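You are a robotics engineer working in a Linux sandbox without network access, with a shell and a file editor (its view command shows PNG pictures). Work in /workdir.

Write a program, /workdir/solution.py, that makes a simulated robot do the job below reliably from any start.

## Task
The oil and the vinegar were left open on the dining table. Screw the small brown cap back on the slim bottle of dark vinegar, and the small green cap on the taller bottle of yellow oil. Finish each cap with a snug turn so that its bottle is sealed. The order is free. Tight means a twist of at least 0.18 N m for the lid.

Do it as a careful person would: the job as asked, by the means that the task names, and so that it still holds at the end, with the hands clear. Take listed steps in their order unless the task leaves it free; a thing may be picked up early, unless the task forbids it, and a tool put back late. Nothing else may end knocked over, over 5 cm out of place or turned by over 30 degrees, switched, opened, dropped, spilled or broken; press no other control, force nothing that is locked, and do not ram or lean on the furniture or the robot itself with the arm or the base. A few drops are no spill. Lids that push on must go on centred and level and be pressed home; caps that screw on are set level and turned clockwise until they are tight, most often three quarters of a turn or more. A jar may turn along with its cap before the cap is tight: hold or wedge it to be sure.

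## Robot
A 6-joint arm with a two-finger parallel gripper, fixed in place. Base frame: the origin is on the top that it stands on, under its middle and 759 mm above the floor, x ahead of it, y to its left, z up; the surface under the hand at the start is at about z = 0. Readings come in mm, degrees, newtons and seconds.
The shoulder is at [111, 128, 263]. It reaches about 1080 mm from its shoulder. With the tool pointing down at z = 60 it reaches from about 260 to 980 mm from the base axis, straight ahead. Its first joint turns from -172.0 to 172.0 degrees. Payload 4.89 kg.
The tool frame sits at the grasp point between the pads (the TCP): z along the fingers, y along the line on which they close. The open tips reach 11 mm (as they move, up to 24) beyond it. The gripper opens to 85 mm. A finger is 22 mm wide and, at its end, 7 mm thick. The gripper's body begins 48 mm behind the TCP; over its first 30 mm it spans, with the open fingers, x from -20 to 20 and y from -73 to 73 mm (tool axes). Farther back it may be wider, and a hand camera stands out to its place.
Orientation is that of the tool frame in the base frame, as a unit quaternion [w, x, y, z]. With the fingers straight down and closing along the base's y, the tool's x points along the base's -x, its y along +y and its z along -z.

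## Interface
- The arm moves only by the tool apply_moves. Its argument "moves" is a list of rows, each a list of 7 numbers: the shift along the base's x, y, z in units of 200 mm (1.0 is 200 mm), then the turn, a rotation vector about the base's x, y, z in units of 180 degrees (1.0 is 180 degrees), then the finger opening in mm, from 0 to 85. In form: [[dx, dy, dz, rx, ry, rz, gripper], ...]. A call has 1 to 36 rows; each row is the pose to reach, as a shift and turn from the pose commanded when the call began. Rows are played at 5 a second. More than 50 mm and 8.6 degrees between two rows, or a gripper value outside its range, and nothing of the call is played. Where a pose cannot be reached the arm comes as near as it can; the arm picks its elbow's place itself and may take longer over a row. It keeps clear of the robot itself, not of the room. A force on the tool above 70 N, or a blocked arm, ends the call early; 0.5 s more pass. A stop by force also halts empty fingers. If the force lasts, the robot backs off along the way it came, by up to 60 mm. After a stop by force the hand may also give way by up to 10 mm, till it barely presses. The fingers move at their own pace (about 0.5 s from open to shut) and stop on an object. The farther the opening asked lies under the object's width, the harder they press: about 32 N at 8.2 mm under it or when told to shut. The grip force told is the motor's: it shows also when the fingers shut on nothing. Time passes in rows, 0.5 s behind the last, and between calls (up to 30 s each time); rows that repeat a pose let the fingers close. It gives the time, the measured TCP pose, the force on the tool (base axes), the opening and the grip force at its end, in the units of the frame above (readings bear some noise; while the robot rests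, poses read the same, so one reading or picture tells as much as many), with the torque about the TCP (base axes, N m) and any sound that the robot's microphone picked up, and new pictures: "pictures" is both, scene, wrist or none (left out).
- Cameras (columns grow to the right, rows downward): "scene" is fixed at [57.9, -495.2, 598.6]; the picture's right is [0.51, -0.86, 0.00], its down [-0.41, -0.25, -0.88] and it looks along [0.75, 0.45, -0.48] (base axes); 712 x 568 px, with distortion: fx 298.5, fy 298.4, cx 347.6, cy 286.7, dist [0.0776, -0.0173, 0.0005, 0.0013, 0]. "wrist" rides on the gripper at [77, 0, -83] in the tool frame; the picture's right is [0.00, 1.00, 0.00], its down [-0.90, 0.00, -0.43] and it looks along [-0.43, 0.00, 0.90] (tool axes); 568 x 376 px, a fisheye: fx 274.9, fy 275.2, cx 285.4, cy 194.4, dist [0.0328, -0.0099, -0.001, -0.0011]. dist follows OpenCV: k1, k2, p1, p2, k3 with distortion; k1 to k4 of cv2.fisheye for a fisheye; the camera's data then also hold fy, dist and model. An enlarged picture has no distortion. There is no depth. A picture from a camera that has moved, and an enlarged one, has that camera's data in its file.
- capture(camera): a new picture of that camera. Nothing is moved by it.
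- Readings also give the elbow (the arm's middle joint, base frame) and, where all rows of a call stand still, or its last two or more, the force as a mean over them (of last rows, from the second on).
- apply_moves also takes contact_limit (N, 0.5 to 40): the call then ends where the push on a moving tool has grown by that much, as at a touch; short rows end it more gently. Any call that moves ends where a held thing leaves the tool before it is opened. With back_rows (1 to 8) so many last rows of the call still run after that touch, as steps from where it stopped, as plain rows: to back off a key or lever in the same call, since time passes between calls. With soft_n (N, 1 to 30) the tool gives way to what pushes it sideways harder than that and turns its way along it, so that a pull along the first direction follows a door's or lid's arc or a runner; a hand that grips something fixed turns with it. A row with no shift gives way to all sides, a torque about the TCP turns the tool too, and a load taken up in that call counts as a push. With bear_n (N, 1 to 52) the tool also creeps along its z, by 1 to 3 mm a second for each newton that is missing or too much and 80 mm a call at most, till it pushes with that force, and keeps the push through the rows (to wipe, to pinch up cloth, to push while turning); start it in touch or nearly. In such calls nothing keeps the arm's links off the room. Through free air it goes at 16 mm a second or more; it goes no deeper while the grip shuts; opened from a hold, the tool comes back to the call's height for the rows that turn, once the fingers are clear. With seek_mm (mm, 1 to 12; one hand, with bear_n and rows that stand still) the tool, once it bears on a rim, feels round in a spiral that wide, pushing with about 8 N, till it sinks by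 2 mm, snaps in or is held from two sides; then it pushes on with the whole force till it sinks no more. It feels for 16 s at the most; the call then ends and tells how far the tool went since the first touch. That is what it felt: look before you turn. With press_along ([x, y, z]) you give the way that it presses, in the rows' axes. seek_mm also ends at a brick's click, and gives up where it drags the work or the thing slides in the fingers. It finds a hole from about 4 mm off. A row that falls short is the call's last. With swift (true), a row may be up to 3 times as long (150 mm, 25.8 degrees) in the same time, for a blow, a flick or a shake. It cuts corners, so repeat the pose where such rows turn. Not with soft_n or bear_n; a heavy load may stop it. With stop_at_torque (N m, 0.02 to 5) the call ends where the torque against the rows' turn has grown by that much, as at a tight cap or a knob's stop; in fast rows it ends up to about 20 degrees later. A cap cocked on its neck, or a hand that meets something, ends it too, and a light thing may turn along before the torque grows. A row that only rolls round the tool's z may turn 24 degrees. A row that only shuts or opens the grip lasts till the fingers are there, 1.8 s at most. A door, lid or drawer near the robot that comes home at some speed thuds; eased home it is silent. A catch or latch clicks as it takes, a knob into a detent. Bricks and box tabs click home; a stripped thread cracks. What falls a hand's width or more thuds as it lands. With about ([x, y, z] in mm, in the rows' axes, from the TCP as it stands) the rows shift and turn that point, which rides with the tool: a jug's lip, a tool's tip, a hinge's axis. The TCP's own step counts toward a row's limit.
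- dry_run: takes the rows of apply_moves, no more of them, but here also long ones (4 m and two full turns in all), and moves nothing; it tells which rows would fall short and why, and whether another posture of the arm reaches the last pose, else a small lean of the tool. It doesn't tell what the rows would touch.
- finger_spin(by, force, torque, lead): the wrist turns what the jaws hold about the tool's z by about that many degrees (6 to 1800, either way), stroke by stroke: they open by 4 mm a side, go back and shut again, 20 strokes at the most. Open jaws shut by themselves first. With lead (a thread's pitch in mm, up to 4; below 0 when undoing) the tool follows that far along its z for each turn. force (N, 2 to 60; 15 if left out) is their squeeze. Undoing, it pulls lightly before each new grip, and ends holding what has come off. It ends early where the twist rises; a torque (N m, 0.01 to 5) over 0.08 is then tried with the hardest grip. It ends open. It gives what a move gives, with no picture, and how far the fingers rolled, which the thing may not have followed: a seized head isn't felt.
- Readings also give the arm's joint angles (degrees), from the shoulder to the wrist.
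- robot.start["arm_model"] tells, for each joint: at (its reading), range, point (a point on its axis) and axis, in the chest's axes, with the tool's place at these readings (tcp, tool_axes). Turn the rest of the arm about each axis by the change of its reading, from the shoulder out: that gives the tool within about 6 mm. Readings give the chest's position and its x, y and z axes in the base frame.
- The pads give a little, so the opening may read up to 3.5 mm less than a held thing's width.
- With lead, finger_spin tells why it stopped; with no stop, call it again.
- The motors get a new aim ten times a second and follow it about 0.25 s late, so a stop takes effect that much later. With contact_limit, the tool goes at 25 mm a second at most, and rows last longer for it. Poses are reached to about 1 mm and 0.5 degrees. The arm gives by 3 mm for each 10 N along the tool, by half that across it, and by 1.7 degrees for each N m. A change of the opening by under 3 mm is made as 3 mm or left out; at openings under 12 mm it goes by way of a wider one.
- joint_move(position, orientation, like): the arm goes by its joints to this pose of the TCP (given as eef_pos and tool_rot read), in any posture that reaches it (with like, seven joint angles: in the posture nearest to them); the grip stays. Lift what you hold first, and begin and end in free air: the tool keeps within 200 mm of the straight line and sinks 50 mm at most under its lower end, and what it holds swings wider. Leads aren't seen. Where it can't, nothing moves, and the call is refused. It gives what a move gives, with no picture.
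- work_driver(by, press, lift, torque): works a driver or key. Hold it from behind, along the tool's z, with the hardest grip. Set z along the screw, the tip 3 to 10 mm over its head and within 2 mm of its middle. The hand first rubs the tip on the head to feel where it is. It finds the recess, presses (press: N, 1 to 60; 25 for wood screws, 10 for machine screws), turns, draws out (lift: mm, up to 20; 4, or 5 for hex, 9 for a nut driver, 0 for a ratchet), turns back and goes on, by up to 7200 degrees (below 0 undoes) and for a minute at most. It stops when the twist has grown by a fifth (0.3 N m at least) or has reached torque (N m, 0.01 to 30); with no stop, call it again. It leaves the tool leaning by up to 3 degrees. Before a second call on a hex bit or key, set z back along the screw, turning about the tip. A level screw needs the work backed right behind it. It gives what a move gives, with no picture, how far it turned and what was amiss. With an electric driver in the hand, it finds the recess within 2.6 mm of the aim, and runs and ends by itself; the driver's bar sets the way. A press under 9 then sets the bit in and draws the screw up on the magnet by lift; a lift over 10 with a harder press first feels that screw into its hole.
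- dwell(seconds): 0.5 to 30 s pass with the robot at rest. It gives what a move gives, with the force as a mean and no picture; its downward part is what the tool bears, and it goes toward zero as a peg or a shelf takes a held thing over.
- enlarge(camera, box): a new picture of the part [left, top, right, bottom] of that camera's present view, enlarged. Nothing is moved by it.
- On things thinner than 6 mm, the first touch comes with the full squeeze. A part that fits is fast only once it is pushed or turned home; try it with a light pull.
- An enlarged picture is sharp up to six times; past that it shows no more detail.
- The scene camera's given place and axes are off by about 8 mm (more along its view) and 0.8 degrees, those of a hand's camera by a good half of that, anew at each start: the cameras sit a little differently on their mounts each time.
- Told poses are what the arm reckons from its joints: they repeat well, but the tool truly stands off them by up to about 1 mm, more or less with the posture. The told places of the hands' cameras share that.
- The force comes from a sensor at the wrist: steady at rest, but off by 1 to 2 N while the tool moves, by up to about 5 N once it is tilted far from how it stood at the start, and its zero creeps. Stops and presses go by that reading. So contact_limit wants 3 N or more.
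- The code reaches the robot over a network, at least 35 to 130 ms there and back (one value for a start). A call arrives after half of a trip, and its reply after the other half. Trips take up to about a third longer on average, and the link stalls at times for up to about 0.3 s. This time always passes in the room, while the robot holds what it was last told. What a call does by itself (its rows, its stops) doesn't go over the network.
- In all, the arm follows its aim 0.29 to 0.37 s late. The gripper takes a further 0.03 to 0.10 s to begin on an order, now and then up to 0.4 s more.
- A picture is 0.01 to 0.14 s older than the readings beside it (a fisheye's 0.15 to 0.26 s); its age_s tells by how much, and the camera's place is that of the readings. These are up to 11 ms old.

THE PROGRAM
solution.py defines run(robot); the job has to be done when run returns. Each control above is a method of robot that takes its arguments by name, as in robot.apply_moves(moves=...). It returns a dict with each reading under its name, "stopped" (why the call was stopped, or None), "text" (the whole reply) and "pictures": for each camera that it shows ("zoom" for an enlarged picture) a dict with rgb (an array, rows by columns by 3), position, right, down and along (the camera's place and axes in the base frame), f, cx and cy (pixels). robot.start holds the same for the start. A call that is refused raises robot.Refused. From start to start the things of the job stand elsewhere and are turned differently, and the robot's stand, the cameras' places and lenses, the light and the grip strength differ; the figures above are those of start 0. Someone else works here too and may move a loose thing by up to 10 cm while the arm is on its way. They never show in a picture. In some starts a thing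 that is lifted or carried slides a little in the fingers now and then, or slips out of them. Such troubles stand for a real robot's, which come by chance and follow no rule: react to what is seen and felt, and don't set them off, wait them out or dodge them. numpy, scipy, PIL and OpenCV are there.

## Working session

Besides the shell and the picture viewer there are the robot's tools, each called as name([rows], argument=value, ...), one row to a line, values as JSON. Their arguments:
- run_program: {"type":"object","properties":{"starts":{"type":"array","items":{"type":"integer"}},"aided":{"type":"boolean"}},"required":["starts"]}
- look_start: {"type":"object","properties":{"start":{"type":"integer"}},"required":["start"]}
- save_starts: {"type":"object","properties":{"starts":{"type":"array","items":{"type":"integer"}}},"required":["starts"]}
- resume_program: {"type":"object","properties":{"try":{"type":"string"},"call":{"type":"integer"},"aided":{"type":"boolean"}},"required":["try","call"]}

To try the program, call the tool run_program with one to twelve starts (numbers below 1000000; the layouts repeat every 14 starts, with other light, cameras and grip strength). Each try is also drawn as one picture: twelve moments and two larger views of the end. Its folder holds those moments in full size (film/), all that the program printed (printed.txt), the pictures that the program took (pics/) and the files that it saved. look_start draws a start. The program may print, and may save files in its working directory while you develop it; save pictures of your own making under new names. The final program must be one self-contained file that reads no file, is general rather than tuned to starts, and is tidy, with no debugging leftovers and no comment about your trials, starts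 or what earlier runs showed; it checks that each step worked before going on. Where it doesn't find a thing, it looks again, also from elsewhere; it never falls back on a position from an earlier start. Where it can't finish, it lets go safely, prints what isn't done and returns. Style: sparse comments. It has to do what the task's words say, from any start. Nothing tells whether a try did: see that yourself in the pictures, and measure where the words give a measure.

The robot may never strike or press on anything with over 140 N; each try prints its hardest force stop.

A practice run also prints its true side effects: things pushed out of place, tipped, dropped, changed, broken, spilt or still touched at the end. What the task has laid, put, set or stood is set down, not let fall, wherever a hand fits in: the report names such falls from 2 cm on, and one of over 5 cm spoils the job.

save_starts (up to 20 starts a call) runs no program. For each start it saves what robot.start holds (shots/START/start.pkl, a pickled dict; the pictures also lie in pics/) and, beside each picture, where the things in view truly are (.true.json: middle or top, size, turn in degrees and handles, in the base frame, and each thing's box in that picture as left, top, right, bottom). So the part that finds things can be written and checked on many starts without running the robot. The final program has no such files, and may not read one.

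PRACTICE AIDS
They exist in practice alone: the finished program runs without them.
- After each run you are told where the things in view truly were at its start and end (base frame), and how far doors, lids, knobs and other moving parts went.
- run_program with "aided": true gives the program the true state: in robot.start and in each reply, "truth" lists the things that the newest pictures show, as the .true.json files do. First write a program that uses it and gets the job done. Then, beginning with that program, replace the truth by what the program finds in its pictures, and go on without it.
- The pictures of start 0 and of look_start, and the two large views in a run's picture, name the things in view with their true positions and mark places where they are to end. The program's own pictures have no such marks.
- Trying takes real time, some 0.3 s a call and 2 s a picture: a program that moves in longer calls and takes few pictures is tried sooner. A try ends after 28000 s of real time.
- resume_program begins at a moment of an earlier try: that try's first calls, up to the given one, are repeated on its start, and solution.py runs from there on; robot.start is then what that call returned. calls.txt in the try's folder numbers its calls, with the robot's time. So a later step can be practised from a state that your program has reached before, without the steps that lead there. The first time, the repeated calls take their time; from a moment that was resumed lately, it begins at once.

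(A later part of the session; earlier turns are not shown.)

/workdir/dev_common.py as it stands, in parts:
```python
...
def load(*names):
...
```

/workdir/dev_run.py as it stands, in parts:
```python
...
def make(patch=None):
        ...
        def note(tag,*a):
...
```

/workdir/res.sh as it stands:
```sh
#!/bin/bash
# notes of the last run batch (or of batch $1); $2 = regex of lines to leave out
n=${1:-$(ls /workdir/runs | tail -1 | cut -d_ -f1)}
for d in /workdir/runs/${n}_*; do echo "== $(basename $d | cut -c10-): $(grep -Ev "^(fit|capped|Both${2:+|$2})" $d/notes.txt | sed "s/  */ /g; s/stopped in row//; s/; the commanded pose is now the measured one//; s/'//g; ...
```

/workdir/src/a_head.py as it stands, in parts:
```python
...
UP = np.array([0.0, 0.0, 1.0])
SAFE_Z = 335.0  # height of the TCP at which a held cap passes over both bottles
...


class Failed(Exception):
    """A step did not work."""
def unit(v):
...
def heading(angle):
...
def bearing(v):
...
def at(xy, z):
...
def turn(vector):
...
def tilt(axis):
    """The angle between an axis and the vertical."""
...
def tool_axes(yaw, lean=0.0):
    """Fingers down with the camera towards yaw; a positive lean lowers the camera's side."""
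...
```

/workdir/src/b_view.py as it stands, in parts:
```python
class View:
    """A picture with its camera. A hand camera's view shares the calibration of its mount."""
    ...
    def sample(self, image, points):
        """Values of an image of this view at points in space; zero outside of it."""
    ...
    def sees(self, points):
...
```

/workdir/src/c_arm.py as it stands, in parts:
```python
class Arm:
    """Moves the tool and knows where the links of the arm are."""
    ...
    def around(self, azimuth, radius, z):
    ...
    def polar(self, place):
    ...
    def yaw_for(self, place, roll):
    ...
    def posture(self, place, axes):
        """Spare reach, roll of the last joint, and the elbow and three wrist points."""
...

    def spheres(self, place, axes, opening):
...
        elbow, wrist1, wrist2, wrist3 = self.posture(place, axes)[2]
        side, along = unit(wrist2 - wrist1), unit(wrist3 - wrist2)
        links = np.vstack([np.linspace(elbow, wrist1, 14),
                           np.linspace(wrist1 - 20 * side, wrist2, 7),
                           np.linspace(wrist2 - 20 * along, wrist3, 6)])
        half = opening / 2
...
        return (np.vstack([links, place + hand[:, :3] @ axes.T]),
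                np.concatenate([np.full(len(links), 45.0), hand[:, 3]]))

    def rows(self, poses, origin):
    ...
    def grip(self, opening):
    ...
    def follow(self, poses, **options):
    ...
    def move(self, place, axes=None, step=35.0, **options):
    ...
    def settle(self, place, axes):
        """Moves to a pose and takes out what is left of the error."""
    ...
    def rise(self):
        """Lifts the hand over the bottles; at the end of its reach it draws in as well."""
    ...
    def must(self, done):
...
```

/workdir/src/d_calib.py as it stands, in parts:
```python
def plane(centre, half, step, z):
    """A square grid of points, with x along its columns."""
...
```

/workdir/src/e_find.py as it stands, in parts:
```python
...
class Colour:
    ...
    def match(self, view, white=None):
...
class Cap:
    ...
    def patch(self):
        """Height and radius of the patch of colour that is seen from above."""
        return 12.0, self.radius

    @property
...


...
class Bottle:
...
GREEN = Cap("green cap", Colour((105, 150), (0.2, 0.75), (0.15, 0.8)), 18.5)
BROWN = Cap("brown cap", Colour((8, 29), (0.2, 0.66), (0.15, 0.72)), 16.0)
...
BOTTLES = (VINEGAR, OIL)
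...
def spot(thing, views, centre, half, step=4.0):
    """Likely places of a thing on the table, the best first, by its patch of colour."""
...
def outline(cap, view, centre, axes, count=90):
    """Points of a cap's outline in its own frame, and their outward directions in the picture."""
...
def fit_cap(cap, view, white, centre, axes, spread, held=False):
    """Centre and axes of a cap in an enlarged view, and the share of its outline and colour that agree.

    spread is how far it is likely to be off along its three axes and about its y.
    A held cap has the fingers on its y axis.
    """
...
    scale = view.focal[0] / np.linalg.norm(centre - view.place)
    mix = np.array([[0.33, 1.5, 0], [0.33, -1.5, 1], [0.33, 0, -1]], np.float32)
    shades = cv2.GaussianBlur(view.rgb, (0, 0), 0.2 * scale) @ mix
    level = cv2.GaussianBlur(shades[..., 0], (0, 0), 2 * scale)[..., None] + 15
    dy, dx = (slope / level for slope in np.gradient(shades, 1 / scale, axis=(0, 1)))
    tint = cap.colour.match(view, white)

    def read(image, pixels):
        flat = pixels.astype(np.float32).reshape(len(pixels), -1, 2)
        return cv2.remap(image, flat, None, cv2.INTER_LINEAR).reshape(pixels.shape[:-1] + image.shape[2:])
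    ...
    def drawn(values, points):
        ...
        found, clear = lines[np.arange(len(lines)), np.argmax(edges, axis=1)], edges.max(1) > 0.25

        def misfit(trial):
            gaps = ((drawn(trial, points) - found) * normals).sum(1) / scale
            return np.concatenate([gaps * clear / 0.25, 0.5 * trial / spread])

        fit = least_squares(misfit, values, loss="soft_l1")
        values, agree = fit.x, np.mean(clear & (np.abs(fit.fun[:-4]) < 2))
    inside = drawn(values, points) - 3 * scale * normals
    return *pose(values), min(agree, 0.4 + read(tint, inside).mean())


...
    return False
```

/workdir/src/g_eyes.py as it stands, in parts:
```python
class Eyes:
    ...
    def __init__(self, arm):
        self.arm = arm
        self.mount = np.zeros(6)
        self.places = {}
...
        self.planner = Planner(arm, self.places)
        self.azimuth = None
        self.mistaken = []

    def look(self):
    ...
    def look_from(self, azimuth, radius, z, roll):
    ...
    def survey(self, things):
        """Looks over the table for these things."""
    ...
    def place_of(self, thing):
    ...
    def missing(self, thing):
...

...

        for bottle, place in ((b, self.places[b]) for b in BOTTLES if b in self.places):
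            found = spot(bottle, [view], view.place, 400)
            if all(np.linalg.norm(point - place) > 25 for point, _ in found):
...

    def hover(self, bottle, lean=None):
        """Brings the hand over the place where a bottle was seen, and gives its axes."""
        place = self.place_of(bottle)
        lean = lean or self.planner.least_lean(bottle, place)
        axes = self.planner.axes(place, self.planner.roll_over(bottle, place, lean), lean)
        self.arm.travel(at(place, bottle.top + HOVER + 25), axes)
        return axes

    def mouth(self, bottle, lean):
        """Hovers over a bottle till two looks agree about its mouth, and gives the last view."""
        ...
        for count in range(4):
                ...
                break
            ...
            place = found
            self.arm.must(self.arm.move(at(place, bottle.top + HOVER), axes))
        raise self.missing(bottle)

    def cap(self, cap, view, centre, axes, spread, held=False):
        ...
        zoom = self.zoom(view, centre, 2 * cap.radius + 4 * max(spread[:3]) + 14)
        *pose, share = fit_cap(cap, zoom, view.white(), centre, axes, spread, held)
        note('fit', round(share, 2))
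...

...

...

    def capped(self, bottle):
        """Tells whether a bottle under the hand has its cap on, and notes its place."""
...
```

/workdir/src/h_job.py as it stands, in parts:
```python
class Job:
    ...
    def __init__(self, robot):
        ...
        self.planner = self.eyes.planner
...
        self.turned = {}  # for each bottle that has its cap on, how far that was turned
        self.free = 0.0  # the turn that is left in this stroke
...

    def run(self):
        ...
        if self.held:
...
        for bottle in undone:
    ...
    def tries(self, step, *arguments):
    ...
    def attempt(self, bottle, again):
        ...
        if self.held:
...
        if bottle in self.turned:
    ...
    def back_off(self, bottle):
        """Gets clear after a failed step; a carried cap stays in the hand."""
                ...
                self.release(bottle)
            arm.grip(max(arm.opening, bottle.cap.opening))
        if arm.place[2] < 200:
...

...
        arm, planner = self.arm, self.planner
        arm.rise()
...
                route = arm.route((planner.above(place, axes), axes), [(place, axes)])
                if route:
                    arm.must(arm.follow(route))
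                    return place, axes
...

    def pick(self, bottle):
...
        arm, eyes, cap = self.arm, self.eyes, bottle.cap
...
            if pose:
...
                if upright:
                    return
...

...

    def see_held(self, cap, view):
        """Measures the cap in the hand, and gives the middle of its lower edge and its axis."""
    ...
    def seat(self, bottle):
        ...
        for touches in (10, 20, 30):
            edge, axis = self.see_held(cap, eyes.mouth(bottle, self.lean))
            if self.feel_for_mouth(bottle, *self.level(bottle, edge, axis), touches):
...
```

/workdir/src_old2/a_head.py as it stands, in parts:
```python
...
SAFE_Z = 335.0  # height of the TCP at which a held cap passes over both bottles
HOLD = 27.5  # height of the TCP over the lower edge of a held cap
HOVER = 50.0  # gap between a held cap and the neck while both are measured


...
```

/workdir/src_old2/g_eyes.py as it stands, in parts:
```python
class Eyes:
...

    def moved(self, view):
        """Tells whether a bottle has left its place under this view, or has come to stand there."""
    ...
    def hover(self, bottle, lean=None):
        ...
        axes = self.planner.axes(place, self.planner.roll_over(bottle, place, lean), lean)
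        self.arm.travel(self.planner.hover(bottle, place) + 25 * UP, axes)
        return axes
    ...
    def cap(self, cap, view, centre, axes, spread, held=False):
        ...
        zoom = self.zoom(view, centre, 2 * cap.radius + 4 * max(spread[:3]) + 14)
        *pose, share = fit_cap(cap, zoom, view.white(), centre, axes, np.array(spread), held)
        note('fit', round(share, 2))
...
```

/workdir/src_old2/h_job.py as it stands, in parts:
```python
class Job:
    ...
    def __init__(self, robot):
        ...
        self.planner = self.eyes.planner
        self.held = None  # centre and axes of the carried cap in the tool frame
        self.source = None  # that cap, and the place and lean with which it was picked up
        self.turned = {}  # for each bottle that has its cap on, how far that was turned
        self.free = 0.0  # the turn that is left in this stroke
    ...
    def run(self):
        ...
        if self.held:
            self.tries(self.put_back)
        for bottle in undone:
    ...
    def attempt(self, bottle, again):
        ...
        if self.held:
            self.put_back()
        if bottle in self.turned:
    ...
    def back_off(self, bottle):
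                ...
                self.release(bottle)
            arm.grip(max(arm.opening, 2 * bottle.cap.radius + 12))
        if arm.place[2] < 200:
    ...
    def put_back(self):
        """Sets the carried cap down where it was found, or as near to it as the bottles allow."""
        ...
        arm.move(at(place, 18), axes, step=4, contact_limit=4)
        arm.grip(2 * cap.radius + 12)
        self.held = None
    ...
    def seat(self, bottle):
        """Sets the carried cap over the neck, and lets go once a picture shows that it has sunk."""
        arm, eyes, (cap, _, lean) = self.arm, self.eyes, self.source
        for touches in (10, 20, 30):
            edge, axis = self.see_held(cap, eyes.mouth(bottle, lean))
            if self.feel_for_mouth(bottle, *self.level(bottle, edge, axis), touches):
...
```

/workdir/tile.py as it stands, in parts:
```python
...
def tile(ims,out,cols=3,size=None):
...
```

```bash
cd /workdir
rm -rf src_old2; cp -r src src_old2
python - <<'E'
import re
def sub(f,a,b,n=1):
    s=open(f).read(); assert s.count(a)>=1,(f,a); open(f,'w').write(s.replace(a,b) if n==0 else s.replace(a,b,n))
sub('src/a_head.py','''HOLD = 27.5  # height of the TCP over the lower edge of a held cap
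HOVER = 50.0  # gap between a held cap and the neck while both are measured
''','''HOVER = 77.5  # height of the TCP over a bottle while its mouth and the held cap are measured
LOOK_Z = 140.0  # height of the TCP for a close look at the table
TAKE_LEAN, LAY_LEAN = 35, -50  # taken with one and laid down with the other, a cap makes a quarter turn
''')
sub('src/c_arm.py','''        half = opening / 2
        fingers = [[0, s * y, z, r] for s in (-1, 1) for y, z, r in (
            (half + 3, 12, 12), (half + 6, -5, 13), (half + 12, -25, 16),
            (half / 2 + 30, -48, 19), (52, -68, 21))]
        hand = np.vstack([self.BODY, fingers])
''','''        half = opening / 2
        finger = (52, -68, 21), (half / 2 + 30, -48, 19), (half + 12, -25, 16), (half + 6, -5, 13), (half + 3, 12, 12)
        hand = np.vstack([self.BODY, [[0, sign * y, z, r] for y, z, r in finger for sign in (-1, 1)]])
''')
sub('src/c_arm.py','''    def spheres(self, place, axes, opening):
''','''    def spheres(self, place, axes, opening):
        """Centres and radii that cover forearm, wrist and hand; the last four are the fingertips."""
''')
sub('src/e_find.py','''        return 12.0, self.radius
''','''        return 12.0, self.radius

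    @property
    def opening(self):
        return 2 * self.radius + 12
''')
E
cat > src/f_plan.py <<'E'


def on_side(frame):
    return abs(frame[2, 2]) < 0.5


def grip_place(centre, frame, axes):
    """The TCP for taking a cap from the table, with the fingertips just clear of it when the cap lies flat."""
    sine = np.sin(np.radians(LAY_LEAN)) if on_side(frame) else -axes[2, 0]
    return centre - axes @ [8 * sine, 0.0, 19.2]


class Planner:
    """Chooses poses of the hand that the arm reaches and that keep clear of the bottles."""

    SPARE = 8.0
    ROLLS = np.arange(-160, 161, 5)

    def __init__(self, arm, places):
        self.arm = arm
        self.places = places

    def clearance(self, place, axes, opening, skip=None):
        """The gaps that the bottles leave for the fingertips and for the rest of the robot."""
        centres, radii = self.arm.spheres(place, axes, opening)
        gaps = np.full(len(radii), np.inf)
        for bottle in BOTTLES:
            if bottle is not skip and bottle in self.places:
                heights = np.linspace(0, bottle.outline[-1][0], 20)
                widths = np.interp(heights, *zip(*bottle.outline))
                across = np.linalg.norm(centres[:, :2] - self.places[bottle], axis=1)[:, None] - widths
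                gaps = np.minimum(gaps, np.hypot(np.maximum(across, 0), centres[:, 2:] - heights).min(1) - radii)
        return gaps[-4:].min(), gaps[:-4].min()

    def reaches(self, place, axes):
        spare, roll, joints = self.arm.posture(place, axes)
        return spare >= self.SPARE and abs(roll) <= self.arm.ROLL_LIMIT and min(z for *_, z in joints) > 150

    def axes(self, place, roll, lean):
        return tool_axes(self.arm.yaw_for(place, roll), lean)

    @staticmethod
    def above(place, axes, z=SAFE_Z):
        """The place at height z on the way in, which runs along the fingers but not flatter than 1 in 2."""
        slant = axes[:2, 2] / axes[2, 2]
        slant /= max(1.0, 2 * np.linalg.norm(slant))
        return at(place[:2] + slant * (z - place[2]), z)

    def least_lean(self, bottle, place):
        """The smallest lean with which the hand can hold a cap over a bottle and see its mouth."""
        high = at(place, max(bottle.top + HOVER, SAFE_Z) + 15)
        for lean in range(5, TAKE_LEAN + 1):
            if self.reaches(high, self.axes(high, 0, lean)):
                return lean
        raise Failed(f"the {bottle.name} is out of reach")

    def roll_over(self, bottle, place, lean):
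        """The roll with the most room for setting a cap on a bottle."""
        low, high = at(place, bottle.top + 5), at(place, max(bottle.top + HOVER, SAFE_Z))
        options = [(min(*self.clearance(low, self.axes(low, roll, lean), 50, bottle), 25) - 0.05 * abs(roll), roll)
                   for roll in self.ROLLS[2:-2:2] if self.reaches(high, self.axes(high, roll, lean))]
        if not options:
            raise Failed(f"the {bottle.name} is out of reach with this grip")
        return max(options)[1]

    def room(self, place, axes, opening):
        """A score for the way down to a pose, or None if it is not free. The fingertips go by feel."""
        line = np.linspace(place, self.above(place, axes), 9)
        if not (self.reaches(line[0], axes) and self.reaches(line[-1], axes)):
            return None
        tips, rest = np.min([self.clearance(point, axes, opening) for point in line], axis=0)
        return 2 * min(tips, 8) + 20 * np.log(min(rest, 40)) if tips > -5 and rest > 8 else None

    def picks(self, cap, centre, frame, leans):
        """Poses with one of these leans for taking a cap, the best first.

        A cap on its side is taken along its axis, if possible with the camera at its closed end.
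        """
        if on_side(frame):
            yaws = [(bearing(frame[:, 2]) + off, abs(off)) for off in (0, -8, 8, 180, 172, 188)]
        else:
            yaws = [(self.arm.yaw_for(centre, roll), 0.02 * abs(roll)) for roll in self.ROLLS[::2]]
        options = []
        for lean in leans:
            for yaw, cost in yaws:
                axes = tool_axes(yaw, lean)
                place = grip_place(centre, frame, axes)
                room = self.room(place, axes, cap.opening)
                if room is not None:
                    options.append((cost + 0.6 * lean - room, place, axes))
        return [option[1:] for option in sorted(options, key=lambda option: option[0])]

    def stroke(self, bottle, place):
        """Lean, first roll and last roll of the longest free turn of the hand round a cap."""
        options = []
        for lean in range(0, 31, 3):
            poses = [self.axes(place, roll, lean) for roll in self.ROLLS]
            free = [self.reaches(place + 30 * UP, axes) and min(self.clearance(place, axes, 50, bottle)) > 8
                    for axes in poses]
            for run, in ndimage.find_objects(ndimage.label(free)[0]):
                first, last = self.ROLLS[run][[0, -1]]
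                options.append((min(last - first, 100) - 3 * lean, lean, first, last))
        if not options or max(options)[3] - max(options)[2] < 25:
            raise Failed(f"no room to turn the {bottle.cap.name}")
        return max(options)[1:]
E
python - <<'E'
def sub(f,a,b,n=1):
    s=open(f).read(); assert s.count(a)>=1,(f,a); open(f,'w').write(s.replace(a,b) if n==0 else s.replace(a,b,n))
g='/workdir/src/g_eyes.py'
sub(g,"self.planner.hover(bottle, place) + 25 * UP","at(place, bottle.top + HOVER + 25)")
sub(g,"self.planner.hover(bottle, place)","at(place, bottle.top + HOVER)")
sub(g,"< 1020:","< 1100:")
sub(g,'''        self.places = {}
''','''        self.places = {}
        self.frames = {bottle.cap: np.eye(3) for bottle in BOTTLES}  # z points to a cap's closed end
''')
sub(g,'''    def capped(self, bottle):''','''    def lying(self, cap):
        """Centre and axes of a cap on the table, as last seen."""
        frame = self.frames[cap]
        return at(self.place_of(cap), cap.radius if on_side(frame) else cap.height / 2), frame

    def inspect(self, cap, view):
        """Notes just where a cap under the hand lies, and whether upright, upside down or on its side."""
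        place, known = self.places[cap], self.frames[cap]
        zoom, white = self.zoom(view, at(place, 12), 2 * cap.radius + 50), view.white()
        centre, frame, share = fit_cap(cap, zoom, white, at(place, cap.height / 2), np.eye(3), (8, 8, 0.01, 0.01))
        note('flat', round(share, 2))
        if share < 0.9:
            ahead = unit(at(known[:, 2], 0)) if on_side(known) else heading(0)
            wheel = np.column_stack([np.cross(UP, ahead), UP, ahead])
            other = fit_cap(cap, zoom, white, at(place, cap.radius), wheel, (8, 0.01, 8, 46))
            note('side', round(other[2], 2))
            if other[2] > share:
                centre, frame, share = other
        if share < 0.6:
            raise self.missing(cap)
        if not on_side(frame) and hollow(cap, zoom, white, centre):
            frame = turn([180.0, 0.0, 0.0])
        self.places[cap], self.frames[cap] = centre[:2], frame

    def capped(self, bottle):''')
sub(g,"centre, axes, np.array(spread), held)","centre, axes, spread, held)")
e='/workdir/src/e_find.py'
sub(e,"    scale = view.focal[0] / np.linalg.norm(centre - view.place)\n","    spread = np.array(spread)\n    scale = view.focal[0] / np.linalg.norm(centre - view.place)\n")
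open(e,'a').write('''

def hollow(cap, view, white, centre):
    return False
''')
h='/workdir/src/h_job.py'
s=open(h).read()
a=s.index("    def come_over("); b=s.index("    def see_held(")
s=s[:a]+'''    def come_over(self, cap, centres, frame, leans):
        """Goes over the first of these places of a cap to which the hand can come down, and gives that pose."""
        arm, planner = self.arm, self.planner
        arm.rise()
        for centre in centres:
            for place, axes in planner.picks(cap, centre, frame, leans)[:30]:
                route = arm.route((planner.above(place, axes), axes), [(place, axes)])
                if route:
                    arm.must(arm.follow(route))
                    return place, axes
        raise Failed(f"there is no room for the hand round the {cap.name}")

    def pick(self, bottle):
        """Takes a cap upright from the table; one that has fallen over is turned a quarter at a time."""
        arm, eyes, cap = self.arm, self.eyes, bottle.cap
        azimuth, radius = arm.polar(eyes.place_of(cap))
        arm.opening = cap.opening
        eyes.check_bottles(eyes.look_from(azimuth, np.clip(radius - 60, 400, 780), 430, 0))
        least = self.planner.least_lean(bottle, eyes.place_of(bottle))
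        for _ in range(8):
            upright = eyes.frames[cap][2, 2] > 0.5
            pose = self.approach(cap, range(least, TAKE_LEAN + 1, 5) if upright else [TAKE_LEAN])
            if pose:
                self.take(cap, *pose)
                if upright:
                    return
                self.lay_down(LAY_LEAN)
        raise Failed(f"the {cap.name} could not be set upright")

    def approach(self, cap, leans):
        """Comes down for a close look at a cap. Gives the pose for taking it, or None if it lies otherwise."""
        arm, eyes, planner = self.arm, self.eyes, self.planner
        centre, expected = eyes.lying(cap)
        place, axes = self.come_over(cap, [centre], expected, leans)
        eyes.check_bottles(eyes.look())
        arm.must(arm.move(planner.above(place, axes, LOOK_Z), axes))
        eyes.inspect(cap, eyes.look())
        centre, frame = eyes.lying(cap)
        exact = grip_place(centre, frame, axes)
        note('lies', frame[:, 2].round(2), (exact - place).round(1), round(tilt(axes[:, 2])))
        if frame[:, 2] @ expected[:, 2] > 0.97:
            if np.linalg.norm(exact - place) < 2 or planner.room(exact, axes, cap.opening) is not None:
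                return exact, axes
        arm.must(arm.move(planner.above(place, axes), axes))
        return None

    def take(self, cap, place, axes):
        arm, planner = self.arm, self.planner
        centre, frame = self.eyes.lying(cap)
        arm.settle(planner.above(place, axes, place[2] + 32), axes)
        if not arm.move(place, axes, step=5, contact_limit=5) and arm.place[2] > place[2] + 5:
            raise Failed(f"something is in the way of the {cap.name}")
        if not self.grips(cap):
            raise Failed(f"the {cap.name} was not gripped")
        note('grip', arm.state["gripper_force"], round(tilt(axes[:, 2])))
        if not on_side(frame):
            frame = turn((bearing(axes[:, 1]) - 90) * UP) @ frame
        self.cap, self.lean = cap, round(tilt(axes[:, 2]))
        self.held = (centre - arm.place) @ arm.axes, arm.axes.T @ frame
        self.homes.setdefault(cap, centre)
        arm.must(arm.move(planner.above(place, axes)))

    def grips(self, cap):
        return abs(self.arm.grip(0) - 2 * cap.radius + 1) < 2.5

    def lay_down(self, lean):
        """Lays the carried cap where it was first found, or as near to it as the bottles allow."""
        arm, planner, cap = self.arm, self.planner, self.cap
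        home = at(self.homes[cap], cap.height / 2)
        spots = [home] + [home + gap * heading(angle) for gap in (30, 70) for angle in range(0, 360, 60)]
        place, axes = self.come_over(cap, spots, np.eye(3), [lean])
        arm.must(arm.move(planner.above(place, axes, place[2] + 35), axes))
        arm.move(at(arm.place, place[2] - 12), axes, step=4, contact_limit=4)
        self.eyes.places[cap] = (arm.place + arm.axes @ self.held[0])[:2]
        self.eyes.frames[cap] = arm.axes @ self.held[1]
        arm.grip(cap.opening)
        self.held = None
        arm.must(arm.move(arm.place + 30 * UP))
        arm.must(arm.move(planner.above(*arm.pose)))

'''+s[b:]
s=s.replace('''        self.held = None  # centre and axes of the carried cap in the tool frame
        self.source = None  # that cap, and the place and lean with which it was picked up
''','''        self.cap, self.lean = None, 0  # the cap that was picked up last, and the hand's lean at that time
        self.held = None  # its centre and axes in the tool frame while it is carried
        self.homes = {}  # where each cap was first found
''')
s=s.replace("self.tries(self.put_back)","self.tries(self.lay_down, self.lean)").replace("self.put_back()","self.lay_down(self.lean)")
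s=s.replace("arm, eyes, (cap, _, lean) = self.arm, self.eyes, self.source","arm, eyes, cap = self.arm, self.eyes, bottle.cap").replace("eyes.mouth(bottle, lean)","eyes.mouth(bottle, self.lean)")
s=s.replace("2 * bottle.cap.radius + 12","bottle.cap.opening").replace("2 * cap.radius + 12","cap.opening")
open(h,'w').write(s)
s=open(g).read()
a=s.index("    def moved("); b=s.index("    def hover(")
s=s[:a]+'''    def check_bottles(self, view):
        """Fails if a bottle has left its place under this view, or has come to stand there."""
        def plain(bottle, point):
            z, radius = bottle.patch
            return tilt(unit(at(point, z) - view.place)) < 40 and view.sees(plane(point, radius, 4, z)).all()

        for bottle, place in ((b, self.places[b]) for b in BOTTLES if b in self.places):
            found = spot(bottle, [view], view.place, 400)
            if all(np.linalg.norm(point - place) > 25 for point, _ in found):
                if plain(bottle, place) or any(score > 0.45 and plain(bottle, point) for point, score in found):
                    raise Failed(f"the {bottle.name} has been moved")

'''+s[b:]
open(g,'w').write(s)
E
grep -n "HOLD\|source\|moved" src/*.py
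cat > t_tight.py <<'E'
from dev_common import *
import time,pickle
ns=load(); import sol
st=pickle.load(open(sorted(glob.glob('shots/*/start.pkl'))[0],'rb'))
class R: start=st
arm=sol.Arm(R)
for b,d in ((sol.VINEGAR,49),(sol.VINEGAR,60),(sol.OIL,56),(sol.OIL,70)):
  for r in (600,760,820,885):
    pl=sol.Planner(arm,{b:arm.around(0,r,0)[:2]}); row=[]; t=time.time()
    for a in range(0,360,30):
        c=sol.at(pl.places[b],9)+d*sol.heading(a); o=pl.picks(sol.BROWN,c,np.eye(3),range(5,36,5))
        if o: p,ax=o[0]; g=pl.clearance(p,ax,44); row.append('%d:%d/%d'%(round(sol.tilt(ax[:,2])),*g))
        else: row.append('-')
    print(b.name[:3],d,r,' '.join(row),'%.1fs'%((time.time()-t)/12))
E
python t_tight.py
```

```text
src/g_eyes.py:97:                    raise Failed(f"the {bottle.name} has been moved")
vin 49 600 - - 35:-1/12 30:9/26 30:10/26 30:10/26 30:9/25 30:9/25 30:9/25 30:9/25 30:9/25 20:8/10 0.5s
vin 49 760 - - 20:0/8 30:9/25 30:9/25 30:10/26 30:10/26 30:9/25 30:9/25 30:9/25 20:1/8 - 0.4s
vin 49 820 - - - 25:8/19 30:9/25 30:9/25 30:10/26 30:9/26 30:9/25 35:5/24 - - 0.3s
vin 49 885 - - - 35:1/18 30:9/25 30:9/25 30:10/26 30:10/26 30:9/26 35:2/19 - - 0.2s
vin 60 600 20:6/13 - 20:6/13 30:19/35 30:19/35 30:20/36 25:18/30 25:17/30 30:19/36 30:19/36 25:17/30 20:14/20 0.4s
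vin 60 760 - - 15:10/10 25:18/30 25:18/30 30:19/36 30:20/36 25:18/30 25:18/30 25:18/30 20:10/19 - 0.4s
vin 60 820 - - 35:2/16 25:18/30 25:18/30 30:19/35 30:20/36 30:19/35 25:18/30 25:14/27 35:3/17 - 0.3s
vin 60 885 - - 35:-1/9 25:9/21 25:18/30 30:19/35 30:20/36 30:19/36 30:19/35 25:10/22 - - 0.2s
oil 56 600 - - - 30:-1/13 35:0/18 35:0/18 35:-1/17 35:-1/17 35:0/18 35:0/18 30:-1/15 - 0.5s
oil 56 760 - - - 30:-1/14 35:-1/17 35:0/18 35:0/18 35:-1/17 35:-1/17 35:-1/17 - - 0.4s
oil 56 820 - - - 25:-2/9 35:-1/17 35:0/18 35:0/18 35:0/18 35:-1/17 - - - 0.3s
oil 56 885 - - - - 35:-1/17 35:-1/17 35:0/18 35:0/18 35:0/18 - - - 0.2s
oil 70 600 - - - 25:10/19 30:11/28 30:12/28 30:10/27 30:11/28 30:12/29 30:12/29 25:9/23 25:1/14 0.5s
oil 70 760 - - - 25:10/22 30:10/27 30:11/28 30:12/28 30:10/27 25:10/23 25:10/23 35:-1/14 - 0.4s
oil 70 820 - - - 25:10/23 30:10/27 30:11/28 30:12/29 30:11/28 30:10/27 25:6/19 - - 0.3s
oil 70 885 - - - 35:1/18 30:10/26 30:11/27 30:12/29 30:11/28 30:11/27 35:3/20 - - 0.2s
```

```bash
cd /workdir && python - <<'E'
def sub(f,a,b,n=1):
    s=open(f).read(); assert s.count(a)>=1,(f,a); open(f,'w').write(s.replace(a,b) if n==0 else s.replace(a,b,n))
p='src/f_plan.py'
sub(p,"0.02 * abs(roll)) for roll in self.ROLLS[::2]]","0.02 * abs(roll)) for roll in range(-165, 166, 10)]")
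E
cat > exp_flip.py <<'E'
# turns the caps over on purpose, to gather pictures of each lie and to try the quarter turns
import sys; sys.path.insert(0,'/workdir')
from dev_run import *
def patch(job,T):
    import sol
    arm,eyes,pl=job.arm,job.eyes,job.planner
    job.survey(); looks=[]
    def hollow(cap,view,white,centre):
        return T[cap.name.split()[0]]['tilt']>150 or state[0]==2
    sol.hollow=hollow; state=[0]
    insp=eyes.inspect
    def inspect(cap,view):
        n=cap.name.split()[0]; prior=eyes.places[cap].copy()
        zoom=eyes.zoom(view,sol.at(prior,12),2*cap.radius+50)
        looks.append(dict(cap=n,state=state[0],zoom=zoom.__dict__,white=view.white(),prior=prior,truth=dict(T[n])))
        pickle.dump(looks,open('looks.pkl','wb'))
        insp(cap,view); sol.note('truth',n,state[0],(np.array(T[n]['centre'])-eyes.lying(cap)[0]).round(1),T[n]['tilt'])
    eyes.inspect=inspect
    for b in sol.BOTTLES:
        cap=b.cap; arm.opening=cap.opening
        try:
            for k in range(4):
                state[0]=k
                if k==1: eyes.frames[cap]=eyes.frames[cap]@sol.turn([0,180,0])
                if k==2: eyes.frames[cap]=sol.turn([180,0,0])
                for _ in range(3):
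                    if k in (0,2): job.approach(cap,[5,10,15,20]); 
                    pose=job.approach(cap,[sol.TAKE_LEAN])
                    if pose: break
                job.take(cap,*pose); job.lay_down(sol.LAY_LEAN)
            state[0]=0; job.approach(cap,[5,10,15,20])
        except sol.Failed as e: sol.print('FAILED',e); job.back_off(b)
run=make(patch)
E
cp exp_flip.py solution.py
```

```text
(no output)
```

run_program(starts=[60,62], aided=true)

```text
start 60: the program ran to its end; ended at 409 s after 259 calls; force stops 0; side effects: none; picture: runs/029_start60/film.png
truly, at the start (base frame, mm): condiment bottle middle [587.0, -205.0, 117.0], turned 7.0 degrees; vegetable oil bottle middle [821.0, -450.0, 137.0], turned 174.0 degrees
truly, at the end (base frame, mm): condiment bottle middle [587.0, -205.0, 117.0], turned 7.0 degrees; vegetable oil bottle middle [821.0, -450.0, 137.0], turned 174.0 degrees
truly, parts that move: sunday evening lid turns from 0 (shut) to 85 (open) degrees: -0 at the start, -0 to -0 on the way, -0 at the end; saturday evening lid turns from 0 (shut) to 85 (open) degrees: -0 at the start, -0 to -0 on the way, -0 at the end; friday evening lid turns from 0 (shut) to 85 (open) degrees: -0 at the start, -0 to -0 on the way, -0 at the end; sunday morning lid turns from 0 (shut) to 85 (open) degrees: -0 at the start, -0 to -0 on the way, -0 at the end; thursday evening lid turns from 0 (shut) to 85 (open) degrees: -0 at the start, -0 to -0 on the way, -0 at the end; saturday morning lid turns from 0 (shut) to 85 (open) degrees: -0 at the start, -0 to -0 on the way, -0 at the end; friday morning lid turns from 0 (shut) to 85 (open) degrees: -0 at the start, -0 to -0 on the way, -0 at the end

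start 62: the program ran to its end; ended at 164 s after 124 calls; force stops 0; side effects: none; picture: runs/029_start62/film.png
truly, at the start (base frame, mm): condiment bottle middle [236.0, 790.0, 117.0], turned 171.0 degrees; vegetable oil bottle middle [76.0, 878.0, 137.0], turned 65.0 degrees; persimmon middle [57.0, 389.0, 30.0], turned -41.0 degrees; pomegranate middle [-10.0, 350.0, 44.0], turned -70.0 degrees; feijoa middle [-10.0, 428.0, 21.0], turned 180.0 degrees; persimmon middle [-78.0, 389.0, 31.0], turned -90.0 degrees
truly, at the end (base frame, mm): condiment bottle middle [236.0, 790.0, 117.0], turned 171.0 degrees; vegetable oil bottle middle [76.0, 878.0, 137.0], turned 65.0 degrees
truly, parts that move: sunday evening lid turns from 0 (shut) to 85 (open) degrees: -0 at the start, -0 to -0 on the way, -0 at the end; saturday evening lid turns from 0 (shut) to 85 (open) degrees: -0 at the start, -0 to -0 on the way, -0 at the end; friday evening lid turns from 0 (shut) to 85 (open) degrees: -0 at the start, -0 to -0 on the way, -0 at the end; sunday morning lid turns from 0 (shut) to 85 (open) degrees: -0 at the start, -0 to -0 on the way, -0 at the end; thursday evening lid turns from 0 (shut) to 85 (open) degrees: -0 at the start, -0 to -0 on the way, -0 at the end; saturday morning lid turns from 0 (shut) to 85 (open) degrees: -0 at the start, -0 to -0 on the way, -0 at the end
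MOVED brown [412.0, 681.0, 316.0] [431.0, 661.0, 9.0] 0 58.7
FAILED stopped in row 20: the held thing left the tool; the commanded pose is now the measured one
FAILED the green cap is not where it was seen
```

```bash
cd /workdir && bash res.sh 029 xxxx 2600
```

```text
== 60: flat 0.98 |truth brown 0 [-0.2 -0.1 0. ] 0 |lies [0. 0. 1.] [1.3 1.2 0. ] 5 |flat 1 |truth brown 0 [ 0.3 -0.2 0. ] 0 |lies [0. 0. 1.] [-0.5 0.1 0. ] 35 |grip 41.1 35 |flat 0.49 |side 0.9 |truth brown 1 [ 0.6 -0.4 0. ] 90 |lies [0.53 0.85 0. ] [-3.8 -3.4 0. ] 35 |grip 40.3 35 |flat 0.98 |truth brown 2 [-0.3 0.2 0. ] 0 |lies [ 0. -0. -1.] [ 0.5 -0.2 0. ] 5 |flat 0.96 |truth brown 2 [ 0.2 -0.3 0. ] 0 |lies [ 0. -0. -1.] [-0.5 0.5 0. ] 35 |grip 40.8 35 |flat 0.54 |side 0.91 |truth brown 3 [ 0.3 -1.1 0. ] 90 |lies [0.55 0.84 0. ] [ 0.7 -2.7 0. ] 35 |grip 40.6 35 |flat 0.99 |truth brown 0 [-0.4 -0.3 0. ] 0 |lies [0. 0. 1.] [1.3 0.9 0. ] 5 |flat 0.96 |truth green 0 [-0.9 -0.1 0. ] 0 |lies [0. 0. 1.] [-0. -0.8 0. ] 10 |flat 1 |truth green 0 [-0.3 -0.1 0. ] 0 |lies [0. 0. 1.] [-0.6 -0. 0. ] 35 |grip 40.8 35 |flat 0.56 |side 0.92 |truth green 1 [-0.6 2.2 -0.5] 90 |lies [-0.29 -0.96 0. ] [ 1.9 -0.6 0. ] 35 |grip 40.8 35 |flat 0.94 |truth green 2 [-0.2 -0.2 0. ] 0 |lies [ 0. -0. -1.] [0.1 1.5 0. ] 5 |flat 0.99 |truth green 2 [ 0.2 -0.3 0. ] 0 |lies [ 0. -0. -1.] [-0.4 0.1 0. ] 35 |grip 41.1 35 |flat 0.54 |side 0.92 |truth green 3 [-0.7 2. -0.5] 90 |lies [-0.31 -0.95 0. ] [-1.6 0.7 0. ] 35 |grip 40.8 35 |flat 0.94 |truth green 0 [-0.4 0.2 0. ] 0 |lies [-0. 0. 1.] [-0.5 1.3 0. ] 5 |END {vinegar: (117, 0), oil: (137, 0), brown: (9, 0), green: (9, 0)}|
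== 62: flat 0.96 |truth brown 0 [-0.1 0.4 0. ] 0 |lies [-0. 0. 1.] [-2.3 -0.3 0. ] 5 |flat 0.98 |truth brown 0 [-0.4 1.4 0. ] 0 |lies [-0. 0. 1.] [ 0.3 -1. 0. ] 35 |grip 31.7 35 |MOVED brown [412, 681, 316] [431, 661, 9] 0 58.7|FAILED  20: the held thing left the tool|flat 0.94 |truth green 0 [0.3 0.3 0. ] 0 |lies [0. 0. 1.] [-0.6 -0.2 0. ] 5 |flat 0.93 |truth green 0 [0.4 0.4 0. ] 0 |lies [0. 0. 1.] [-0.1 -0. 0. ] 35 |grip 32.3 35 |flat 0.57 |side 0.87 |truth green 1 [ 0.9 -0.5 -0.5] 90 |lies [-1. -0.07 0. ] [-1.1 2.5 0. ] 35 |grip 31.8 35 |flat 0.43 |side 0.5 |FAILED the green cap is not where it was seen|END {vinegar: (117, 0), oil: (137, 0), brown: (9, 0), green: (9, 180)}|
```

```bash
cd /workdir && python - <<'E'
import pickle,cv2,numpy as np,sys
from tile import tile
L=pickle.load(open('runs/029_start62/looks.pkl','rb'))[2:]+pickle.load(open('runs/029_start60/looks.pkl','rb'))[1:5]
ims=[]
for l in L:
    im=np.ascontiguousarray(l['zoom']['rgb'].astype(np.uint8)[...,::-1]); cv2.putText(im,f"{l['cap']} {l['state']} t{l['truth']['tilt']}",(5,30),0,1,(0,0,255),2); ims.append(im)
tile(ims,'v/a.png',4,(300,300))
E
```

```text
(no output)
```

View /workdir/v/a.png

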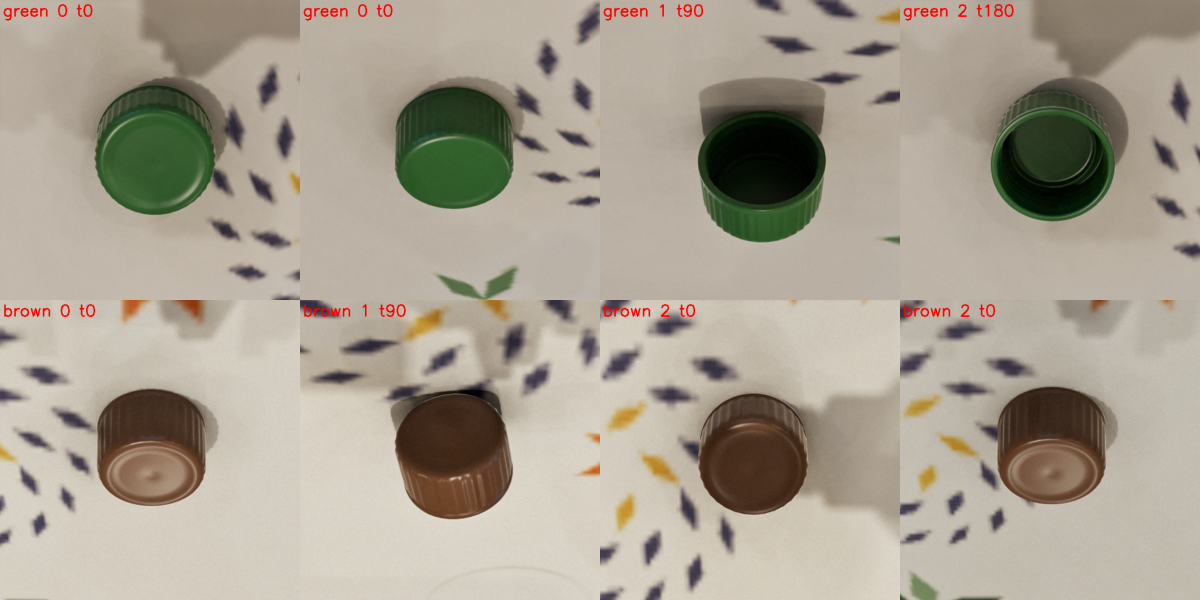

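```bash
cd /workdir && python - <<'E'
def sub(f,a,b,n=1):
    s=open(f).read(); assert s.count(a)>=1,(f,a); open(f,'w').write(s.replace(a,b) if n==0 else s.replace(a,b,n))
e='src/e_find.py'
sub(e,'''def hollow(cap, view, white, centre):
    return False
''','''def hollow(cap, view, centre, end):
    """How much brighter the far rim is than what lies inside it, at the end of a cap that faces the camera."""
    away = centre - view.place
    away = unit(away - end * (away @ end))
    ring = np.array([turn(angle * end) @ away for angle in range(-50, 51, 5)])
    radii = cap.radius - np.arange(0.4, 7.0, 0.3)
    points = centre + end * cap.height / 2 + radii[:, None, None] * ring
    light = np.median(view.sample(view.rgb.max(-1), points), axis=1) + 5
    return light[:8].max() / np.median(light[10:])
''')
sub(e,'''    inside = drawn(values, points) - 3 * scale * normals
    return *pose(values), min(agree, 0.4 + read(tint, inside).mean())
''','''    inside = [read(tint, drawn(values, points) - depth * scale * normals) for depth in (1.3, 3.0)]
    return *pose(values), min(agree, 0.4 + np.maximum(*inside).mean())
''')
E
cat > t_lie.py <<'E'
from dev_common import *
import sys,time
ns=load(); import sol
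from sol import *
for f in sorted(sum([glob.glob(f'runs/{a}_*/looks.pkl') for a in sys.argv[1:]],[])):
  for l in pickle.load(open(f,'rb')):
    z=View.__new__(View); z.__dict__.update(l['zoom']); cap=GREEN if l['cap']=='green' else BROWN; place=l['prior']; out=[]
    for fr,sp in ((np.eye(3),(8,8,.01,.01)),(turn([180,0,0]),(8,8,.01,.01)),(np.column_stack([[0,1,0],UP,[1,0,0]]),(8,.01,8,46)),(np.column_stack([[0,-1,0],UP,[-1,0,0]]),(8,.01,8,46))):
        t=time.time(); c,F,s=fit_cap(cap,z,l['white'],at(place,cap.radius if on_side(fr) else 9),fr,sp)
        end=F[:,2]*np.sign(F[:,2]@(z.place-c)); out.append((s,hollow(cap,z,c,end),np.linalg.norm(c-l['truth']['centre']),time.time()-t))
    b=max(out); print(f[5:16],l['cap'],int(l['truth']['tilt']),' '.join('%.2f'%o[0] for o in out),'hollow %.2f err %.1f'%b[1:3],'%.1fs'%out[2][3])
E
python t_lie.py 029
```

```text
029_start60 brown 0 0.98 0.97 0.33 0.42 hollow 2.83 err 0.3 1.0s
029_start60 brown 0 1.00 0.94 0.56 0.52 hollow 1.80 err 0.3 1.0s
029_start60 brown 90 0.52 0.44 0.90 0.93 hollow 1.21 err 1.0 1.0s
029_start60 brown 0 0.98 0.91 0.49 0.40 hollow 2.83 err 0.4 0.9s
029_start60 brown 0 0.96 0.90 0.47 0.48 hollow 1.86 err 0.4 0.9s
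029_start60 brown 90 0.46 0.48 0.89 0.96 hollow 1.25 err 0.8 1.0s
029_start60 brown 0 0.98 0.94 0.42 0.33 hollow 2.81 err 0.5 0.9s
029_start60 green 0 0.96 0.94 0.44 0.29 hollow 1.81 err 1.0 0.9s
029_start60 green 0 0.99 0.94 0.43 0.41 hollow 1.90 err 0.3 0.9s
029_start60 green 90 0.52 0.46 0.97 0.91 hollow 1.16 err 1.7 0.9s
029_start60 green 0 0.94 0.92 0.51 0.42 hollow 1.85 err 0.4 0.9s
029_start60 green 0 0.98 0.92 0.38 0.40 hollow 1.86 err 0.4 0.9s
029_start60 green 90 0.54 0.52 0.94 0.90 hollow 1.16 err 1.7 0.9s
029_start60 green 0 0.94 0.92 0.56 0.43 hollow 1.84 err 0.5 0.9s
029_start62 brown 0 0.97 0.93 0.47 0.36 hollow 1.97 err 0.4 0.9s
029_start62 brown 0 0.99 0.94 0.51 0.51 hollow 1.99 err 1.4 0.9s
029_start62 green 0 0.94 0.93 0.43 0.43 hollow 1.75 err 0.4 0.9s
029_start62 green 0 0.94 0.96 0.47 0.40 hollow 1.98 err 1.3 1.0s
029_start62 green 90 0.54 0.59 0.88 0.88 hollow 3.79 err 1.2 1.0s
029_start62 green 180 0.41 0.82 0.50 0.54 hollow 6.61 err 0.6 0.9s
```

```bash
cd /workdir && python - <<'E'
def sub(f,a,b,n=1):
    s=open(f).read(); assert s.count(a)>=1,(f,a); open(f,'w').write(s.replace(a,b) if n==0 else s.replace(a,b,n))
e='src/e_find.py'
s=open(e).read(); s=s[:s.index('def hollow(')]+'''def hollow(cap, view, white, centre, end):
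    """Tells whether the end of a cap that faces the camera is open: its far rim is much brighter than the inside."""
    away = centre - view.place
    away = unit(away - end * (away @ end))
    ring = np.array([turn(angle * end) @ away for angle in range(-50, 51, 5)])
    points = centre + end * cap.height / 2 + (cap.radius - np.arange(0.4, 7.0, 0.3))[:, None, None] * ring
    light = view.sample(view.rgb.max(-1), points) + 5
    rim = np.median(light * (view.sample(cap.colour.match(view, white), points) > 0.9), axis=1)[:8].max()
    note('hollow', round(rim / np.median(light[10:]), 2))
    return rim > 2.0 * np.median(light[10:])
'''
open(e,'w').write(s)
g='src/g_eyes.py'
s=open(g).read(); a=s.index("    def inspect("); b=s.index("    def capped(")
s=s[:a]+'''    def inspect(self, cap, view):
        """Notes just where a cap under the hand lies, and whether upright, upside down or on its side."""
        place = self.places[cap]
        zoom, white = self.zoom(view, at(place, 12), 2 * cap.radius + 50), view.white()
        flat = [(cap.height / 2, turn([roll, 0, 0]), (8, 8, 0.01, 0.01)) for roll in (0, 180)]
        edgeways = [(cap.radius, turn([90, 0, 0]) @ turn([0, yaw, 0]), (8, 0.01, 8, 46)) for yaw in (0, 180)]
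        fits = []
        for z, frame, spread in flat + edgeways:
            fits.append(fit_cap(cap, zoom, white, at(place, z), frame, spread))
            if fits[-1][2] > 0.9:
                break
        note('shares', [round(fit[2], 2) for fit in fits])
        centre, frame, share = max(fits, key=lambda fit: fit[2])
        if share < 0.6:
            raise self.missing(cap)
        facing = np.sign(frame[:, 2] @ (zoom.place - centre))
        if hollow(cap, zoom, white, centre, facing * frame[:, 2]) == (facing > 0):
            frame = frame @ turn([0, 180, 0])
        self.places[cap], self.frames[cap] = centre[:2], frame

'''+s[b:]
open(g,'w').write(s)
sub('t_lie.py',"out.append((s,hollow(cap,z,c,end),","hollow(cap,z,l['white'],c,end); out.append((s,N[-1][1],")
sub('t_lie.py',"from sol import *","from sol import *\nN=[]; sol.note=lambda *a:N.append(a)")
E
python t_lie.py 029 | cut -c5- | paste - - 
cat > exp_flip.py <<'E'
# puts the caps upside down or on their side on purpose, forgets that, and runs the job
import sys; sys.path.insert(0,'/workdir')
from dev_run import *
def patch(job,T):
    import sol
    arm,eyes,pl=job.arm,job.eyes,job.planner
    job.survey(); looks=[]; insp=eyes.inspect; note=sol.note
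    def inspect(cap,view):
        n=cap.name.split()[0]; prior=eyes.places[cap].copy()
        zoom=eyes.zoom(view,sol.at(prior,12),2*cap.radius+50)
        looks.append(dict(cap=n,zoom=zoom.__dict__,white=view.white(),prior=prior,truth=dict(T[n])))
        pickle.dump(looks,open('looks.pkl','wb'))
        insp(cap,view); sol.note('truth',n,T[n]['tilt'],np.linalg.norm(np.array(T[n]['centre'])-eyes.lying(cap)[0]).round(1))
    eyes.inspect=inspect; sol.note=lambda *a:None
    for b in sol.BOTTLES:
        cap=b.cap; arm.opening=cap.opening; n=cap.name.split()[0]
        try:
            for k in range(7):
                if T.get(n,{}).get('tilt',0)>150: break
                pose=job.approach(cap,[sol.TAKE_LEAN])
                if not pose: continue
                if sol.on_side(eyes.frames[cap]):
                    eyes.frames[cap]=eyes.frames[cap]@sol.turn([0,180,0]); p,a=job.come_over(cap,[eyes.lying(cap)[0]],eyes.frames[cap],[35]); pose=p,a
                job.take(cap,*pose); job.lay_down(sol.LAY_LEAN); eyes.look()
        except sol.Failed as e: note('FAILED',e); job.back_off(b)
        note('set',n,T[n]['centre'],T[n]['tilt']); eyes.frames[cap]=np.eye(3)
    sol.note=note; job.survey(); job.run()
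run=make(patch)
E
cp exp_flip.py solution.py
```

```text
start60 brown 0 0.98 0.97 0.33 0.42 hollow 1.15 err 0.3 1.0s	start60 brown 0 1.00 0.94 0.56 0.52 hollow 1.20 err 0.3 1.0s
start60 brown 90 0.52 0.44 0.90 0.93 hollow 0.91 err 1.0 1.0s	start60 brown 0 0.98 0.91 0.49 0.40 hollow 1.15 err 0.4 0.9s
start60 brown 0 0.96 0.90 0.47 0.48 hollow 1.14 err 0.4 0.9s	start60 brown 90 0.46 0.48 0.89 0.96 hollow 0.89 err 0.8 0.9s
start60 brown 0 0.98 0.94 0.42 0.33 hollow 1.10 err 0.5 0.9s	start60 green 0 0.96 0.94 0.44 0.29 hollow 0.90 err 1.0 1.0s
start60 green 0 0.99 0.94 0.43 0.41 hollow 0.97 err 0.3 1.0s	start60 green 90 0.52 0.46 0.97 0.91 hollow 0.90 err 1.7 0.9s
start60 green 0 0.94 0.92 0.51 0.42 hollow 0.97 err 0.4 1.0s	start60 green 0 0.98 0.92 0.38 0.40 hollow 0.96 err 0.4 1.0s
start60 green 90 0.54 0.52 0.94 0.90 hollow 0.92 err 1.7 1.0s	start60 green 0 0.94 0.92 0.56 0.43 hollow 0.97 err 0.5 1.0s
start62 brown 0 0.97 0.93 0.47 0.36 hollow 1.09 err 0.4 0.9s	start62 brown 0 0.99 0.94 0.51 0.51 hollow 1.01 err 1.4 0.8s
start62 green 0 0.94 0.93 0.43 0.43 hollow 0.89 err 0.4 0.9s	start62 green 0 0.94 0.96 0.47 0.40 hollow 0.98 err 1.3 1.0s
start62 green 90 0.54 0.59 0.88 0.88 hollow 2.78 err 0.6 1.0s	start62 green 180 0.41 0.82 0.50 0.54 hollow 4.30 err 0.6 1.0s
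```

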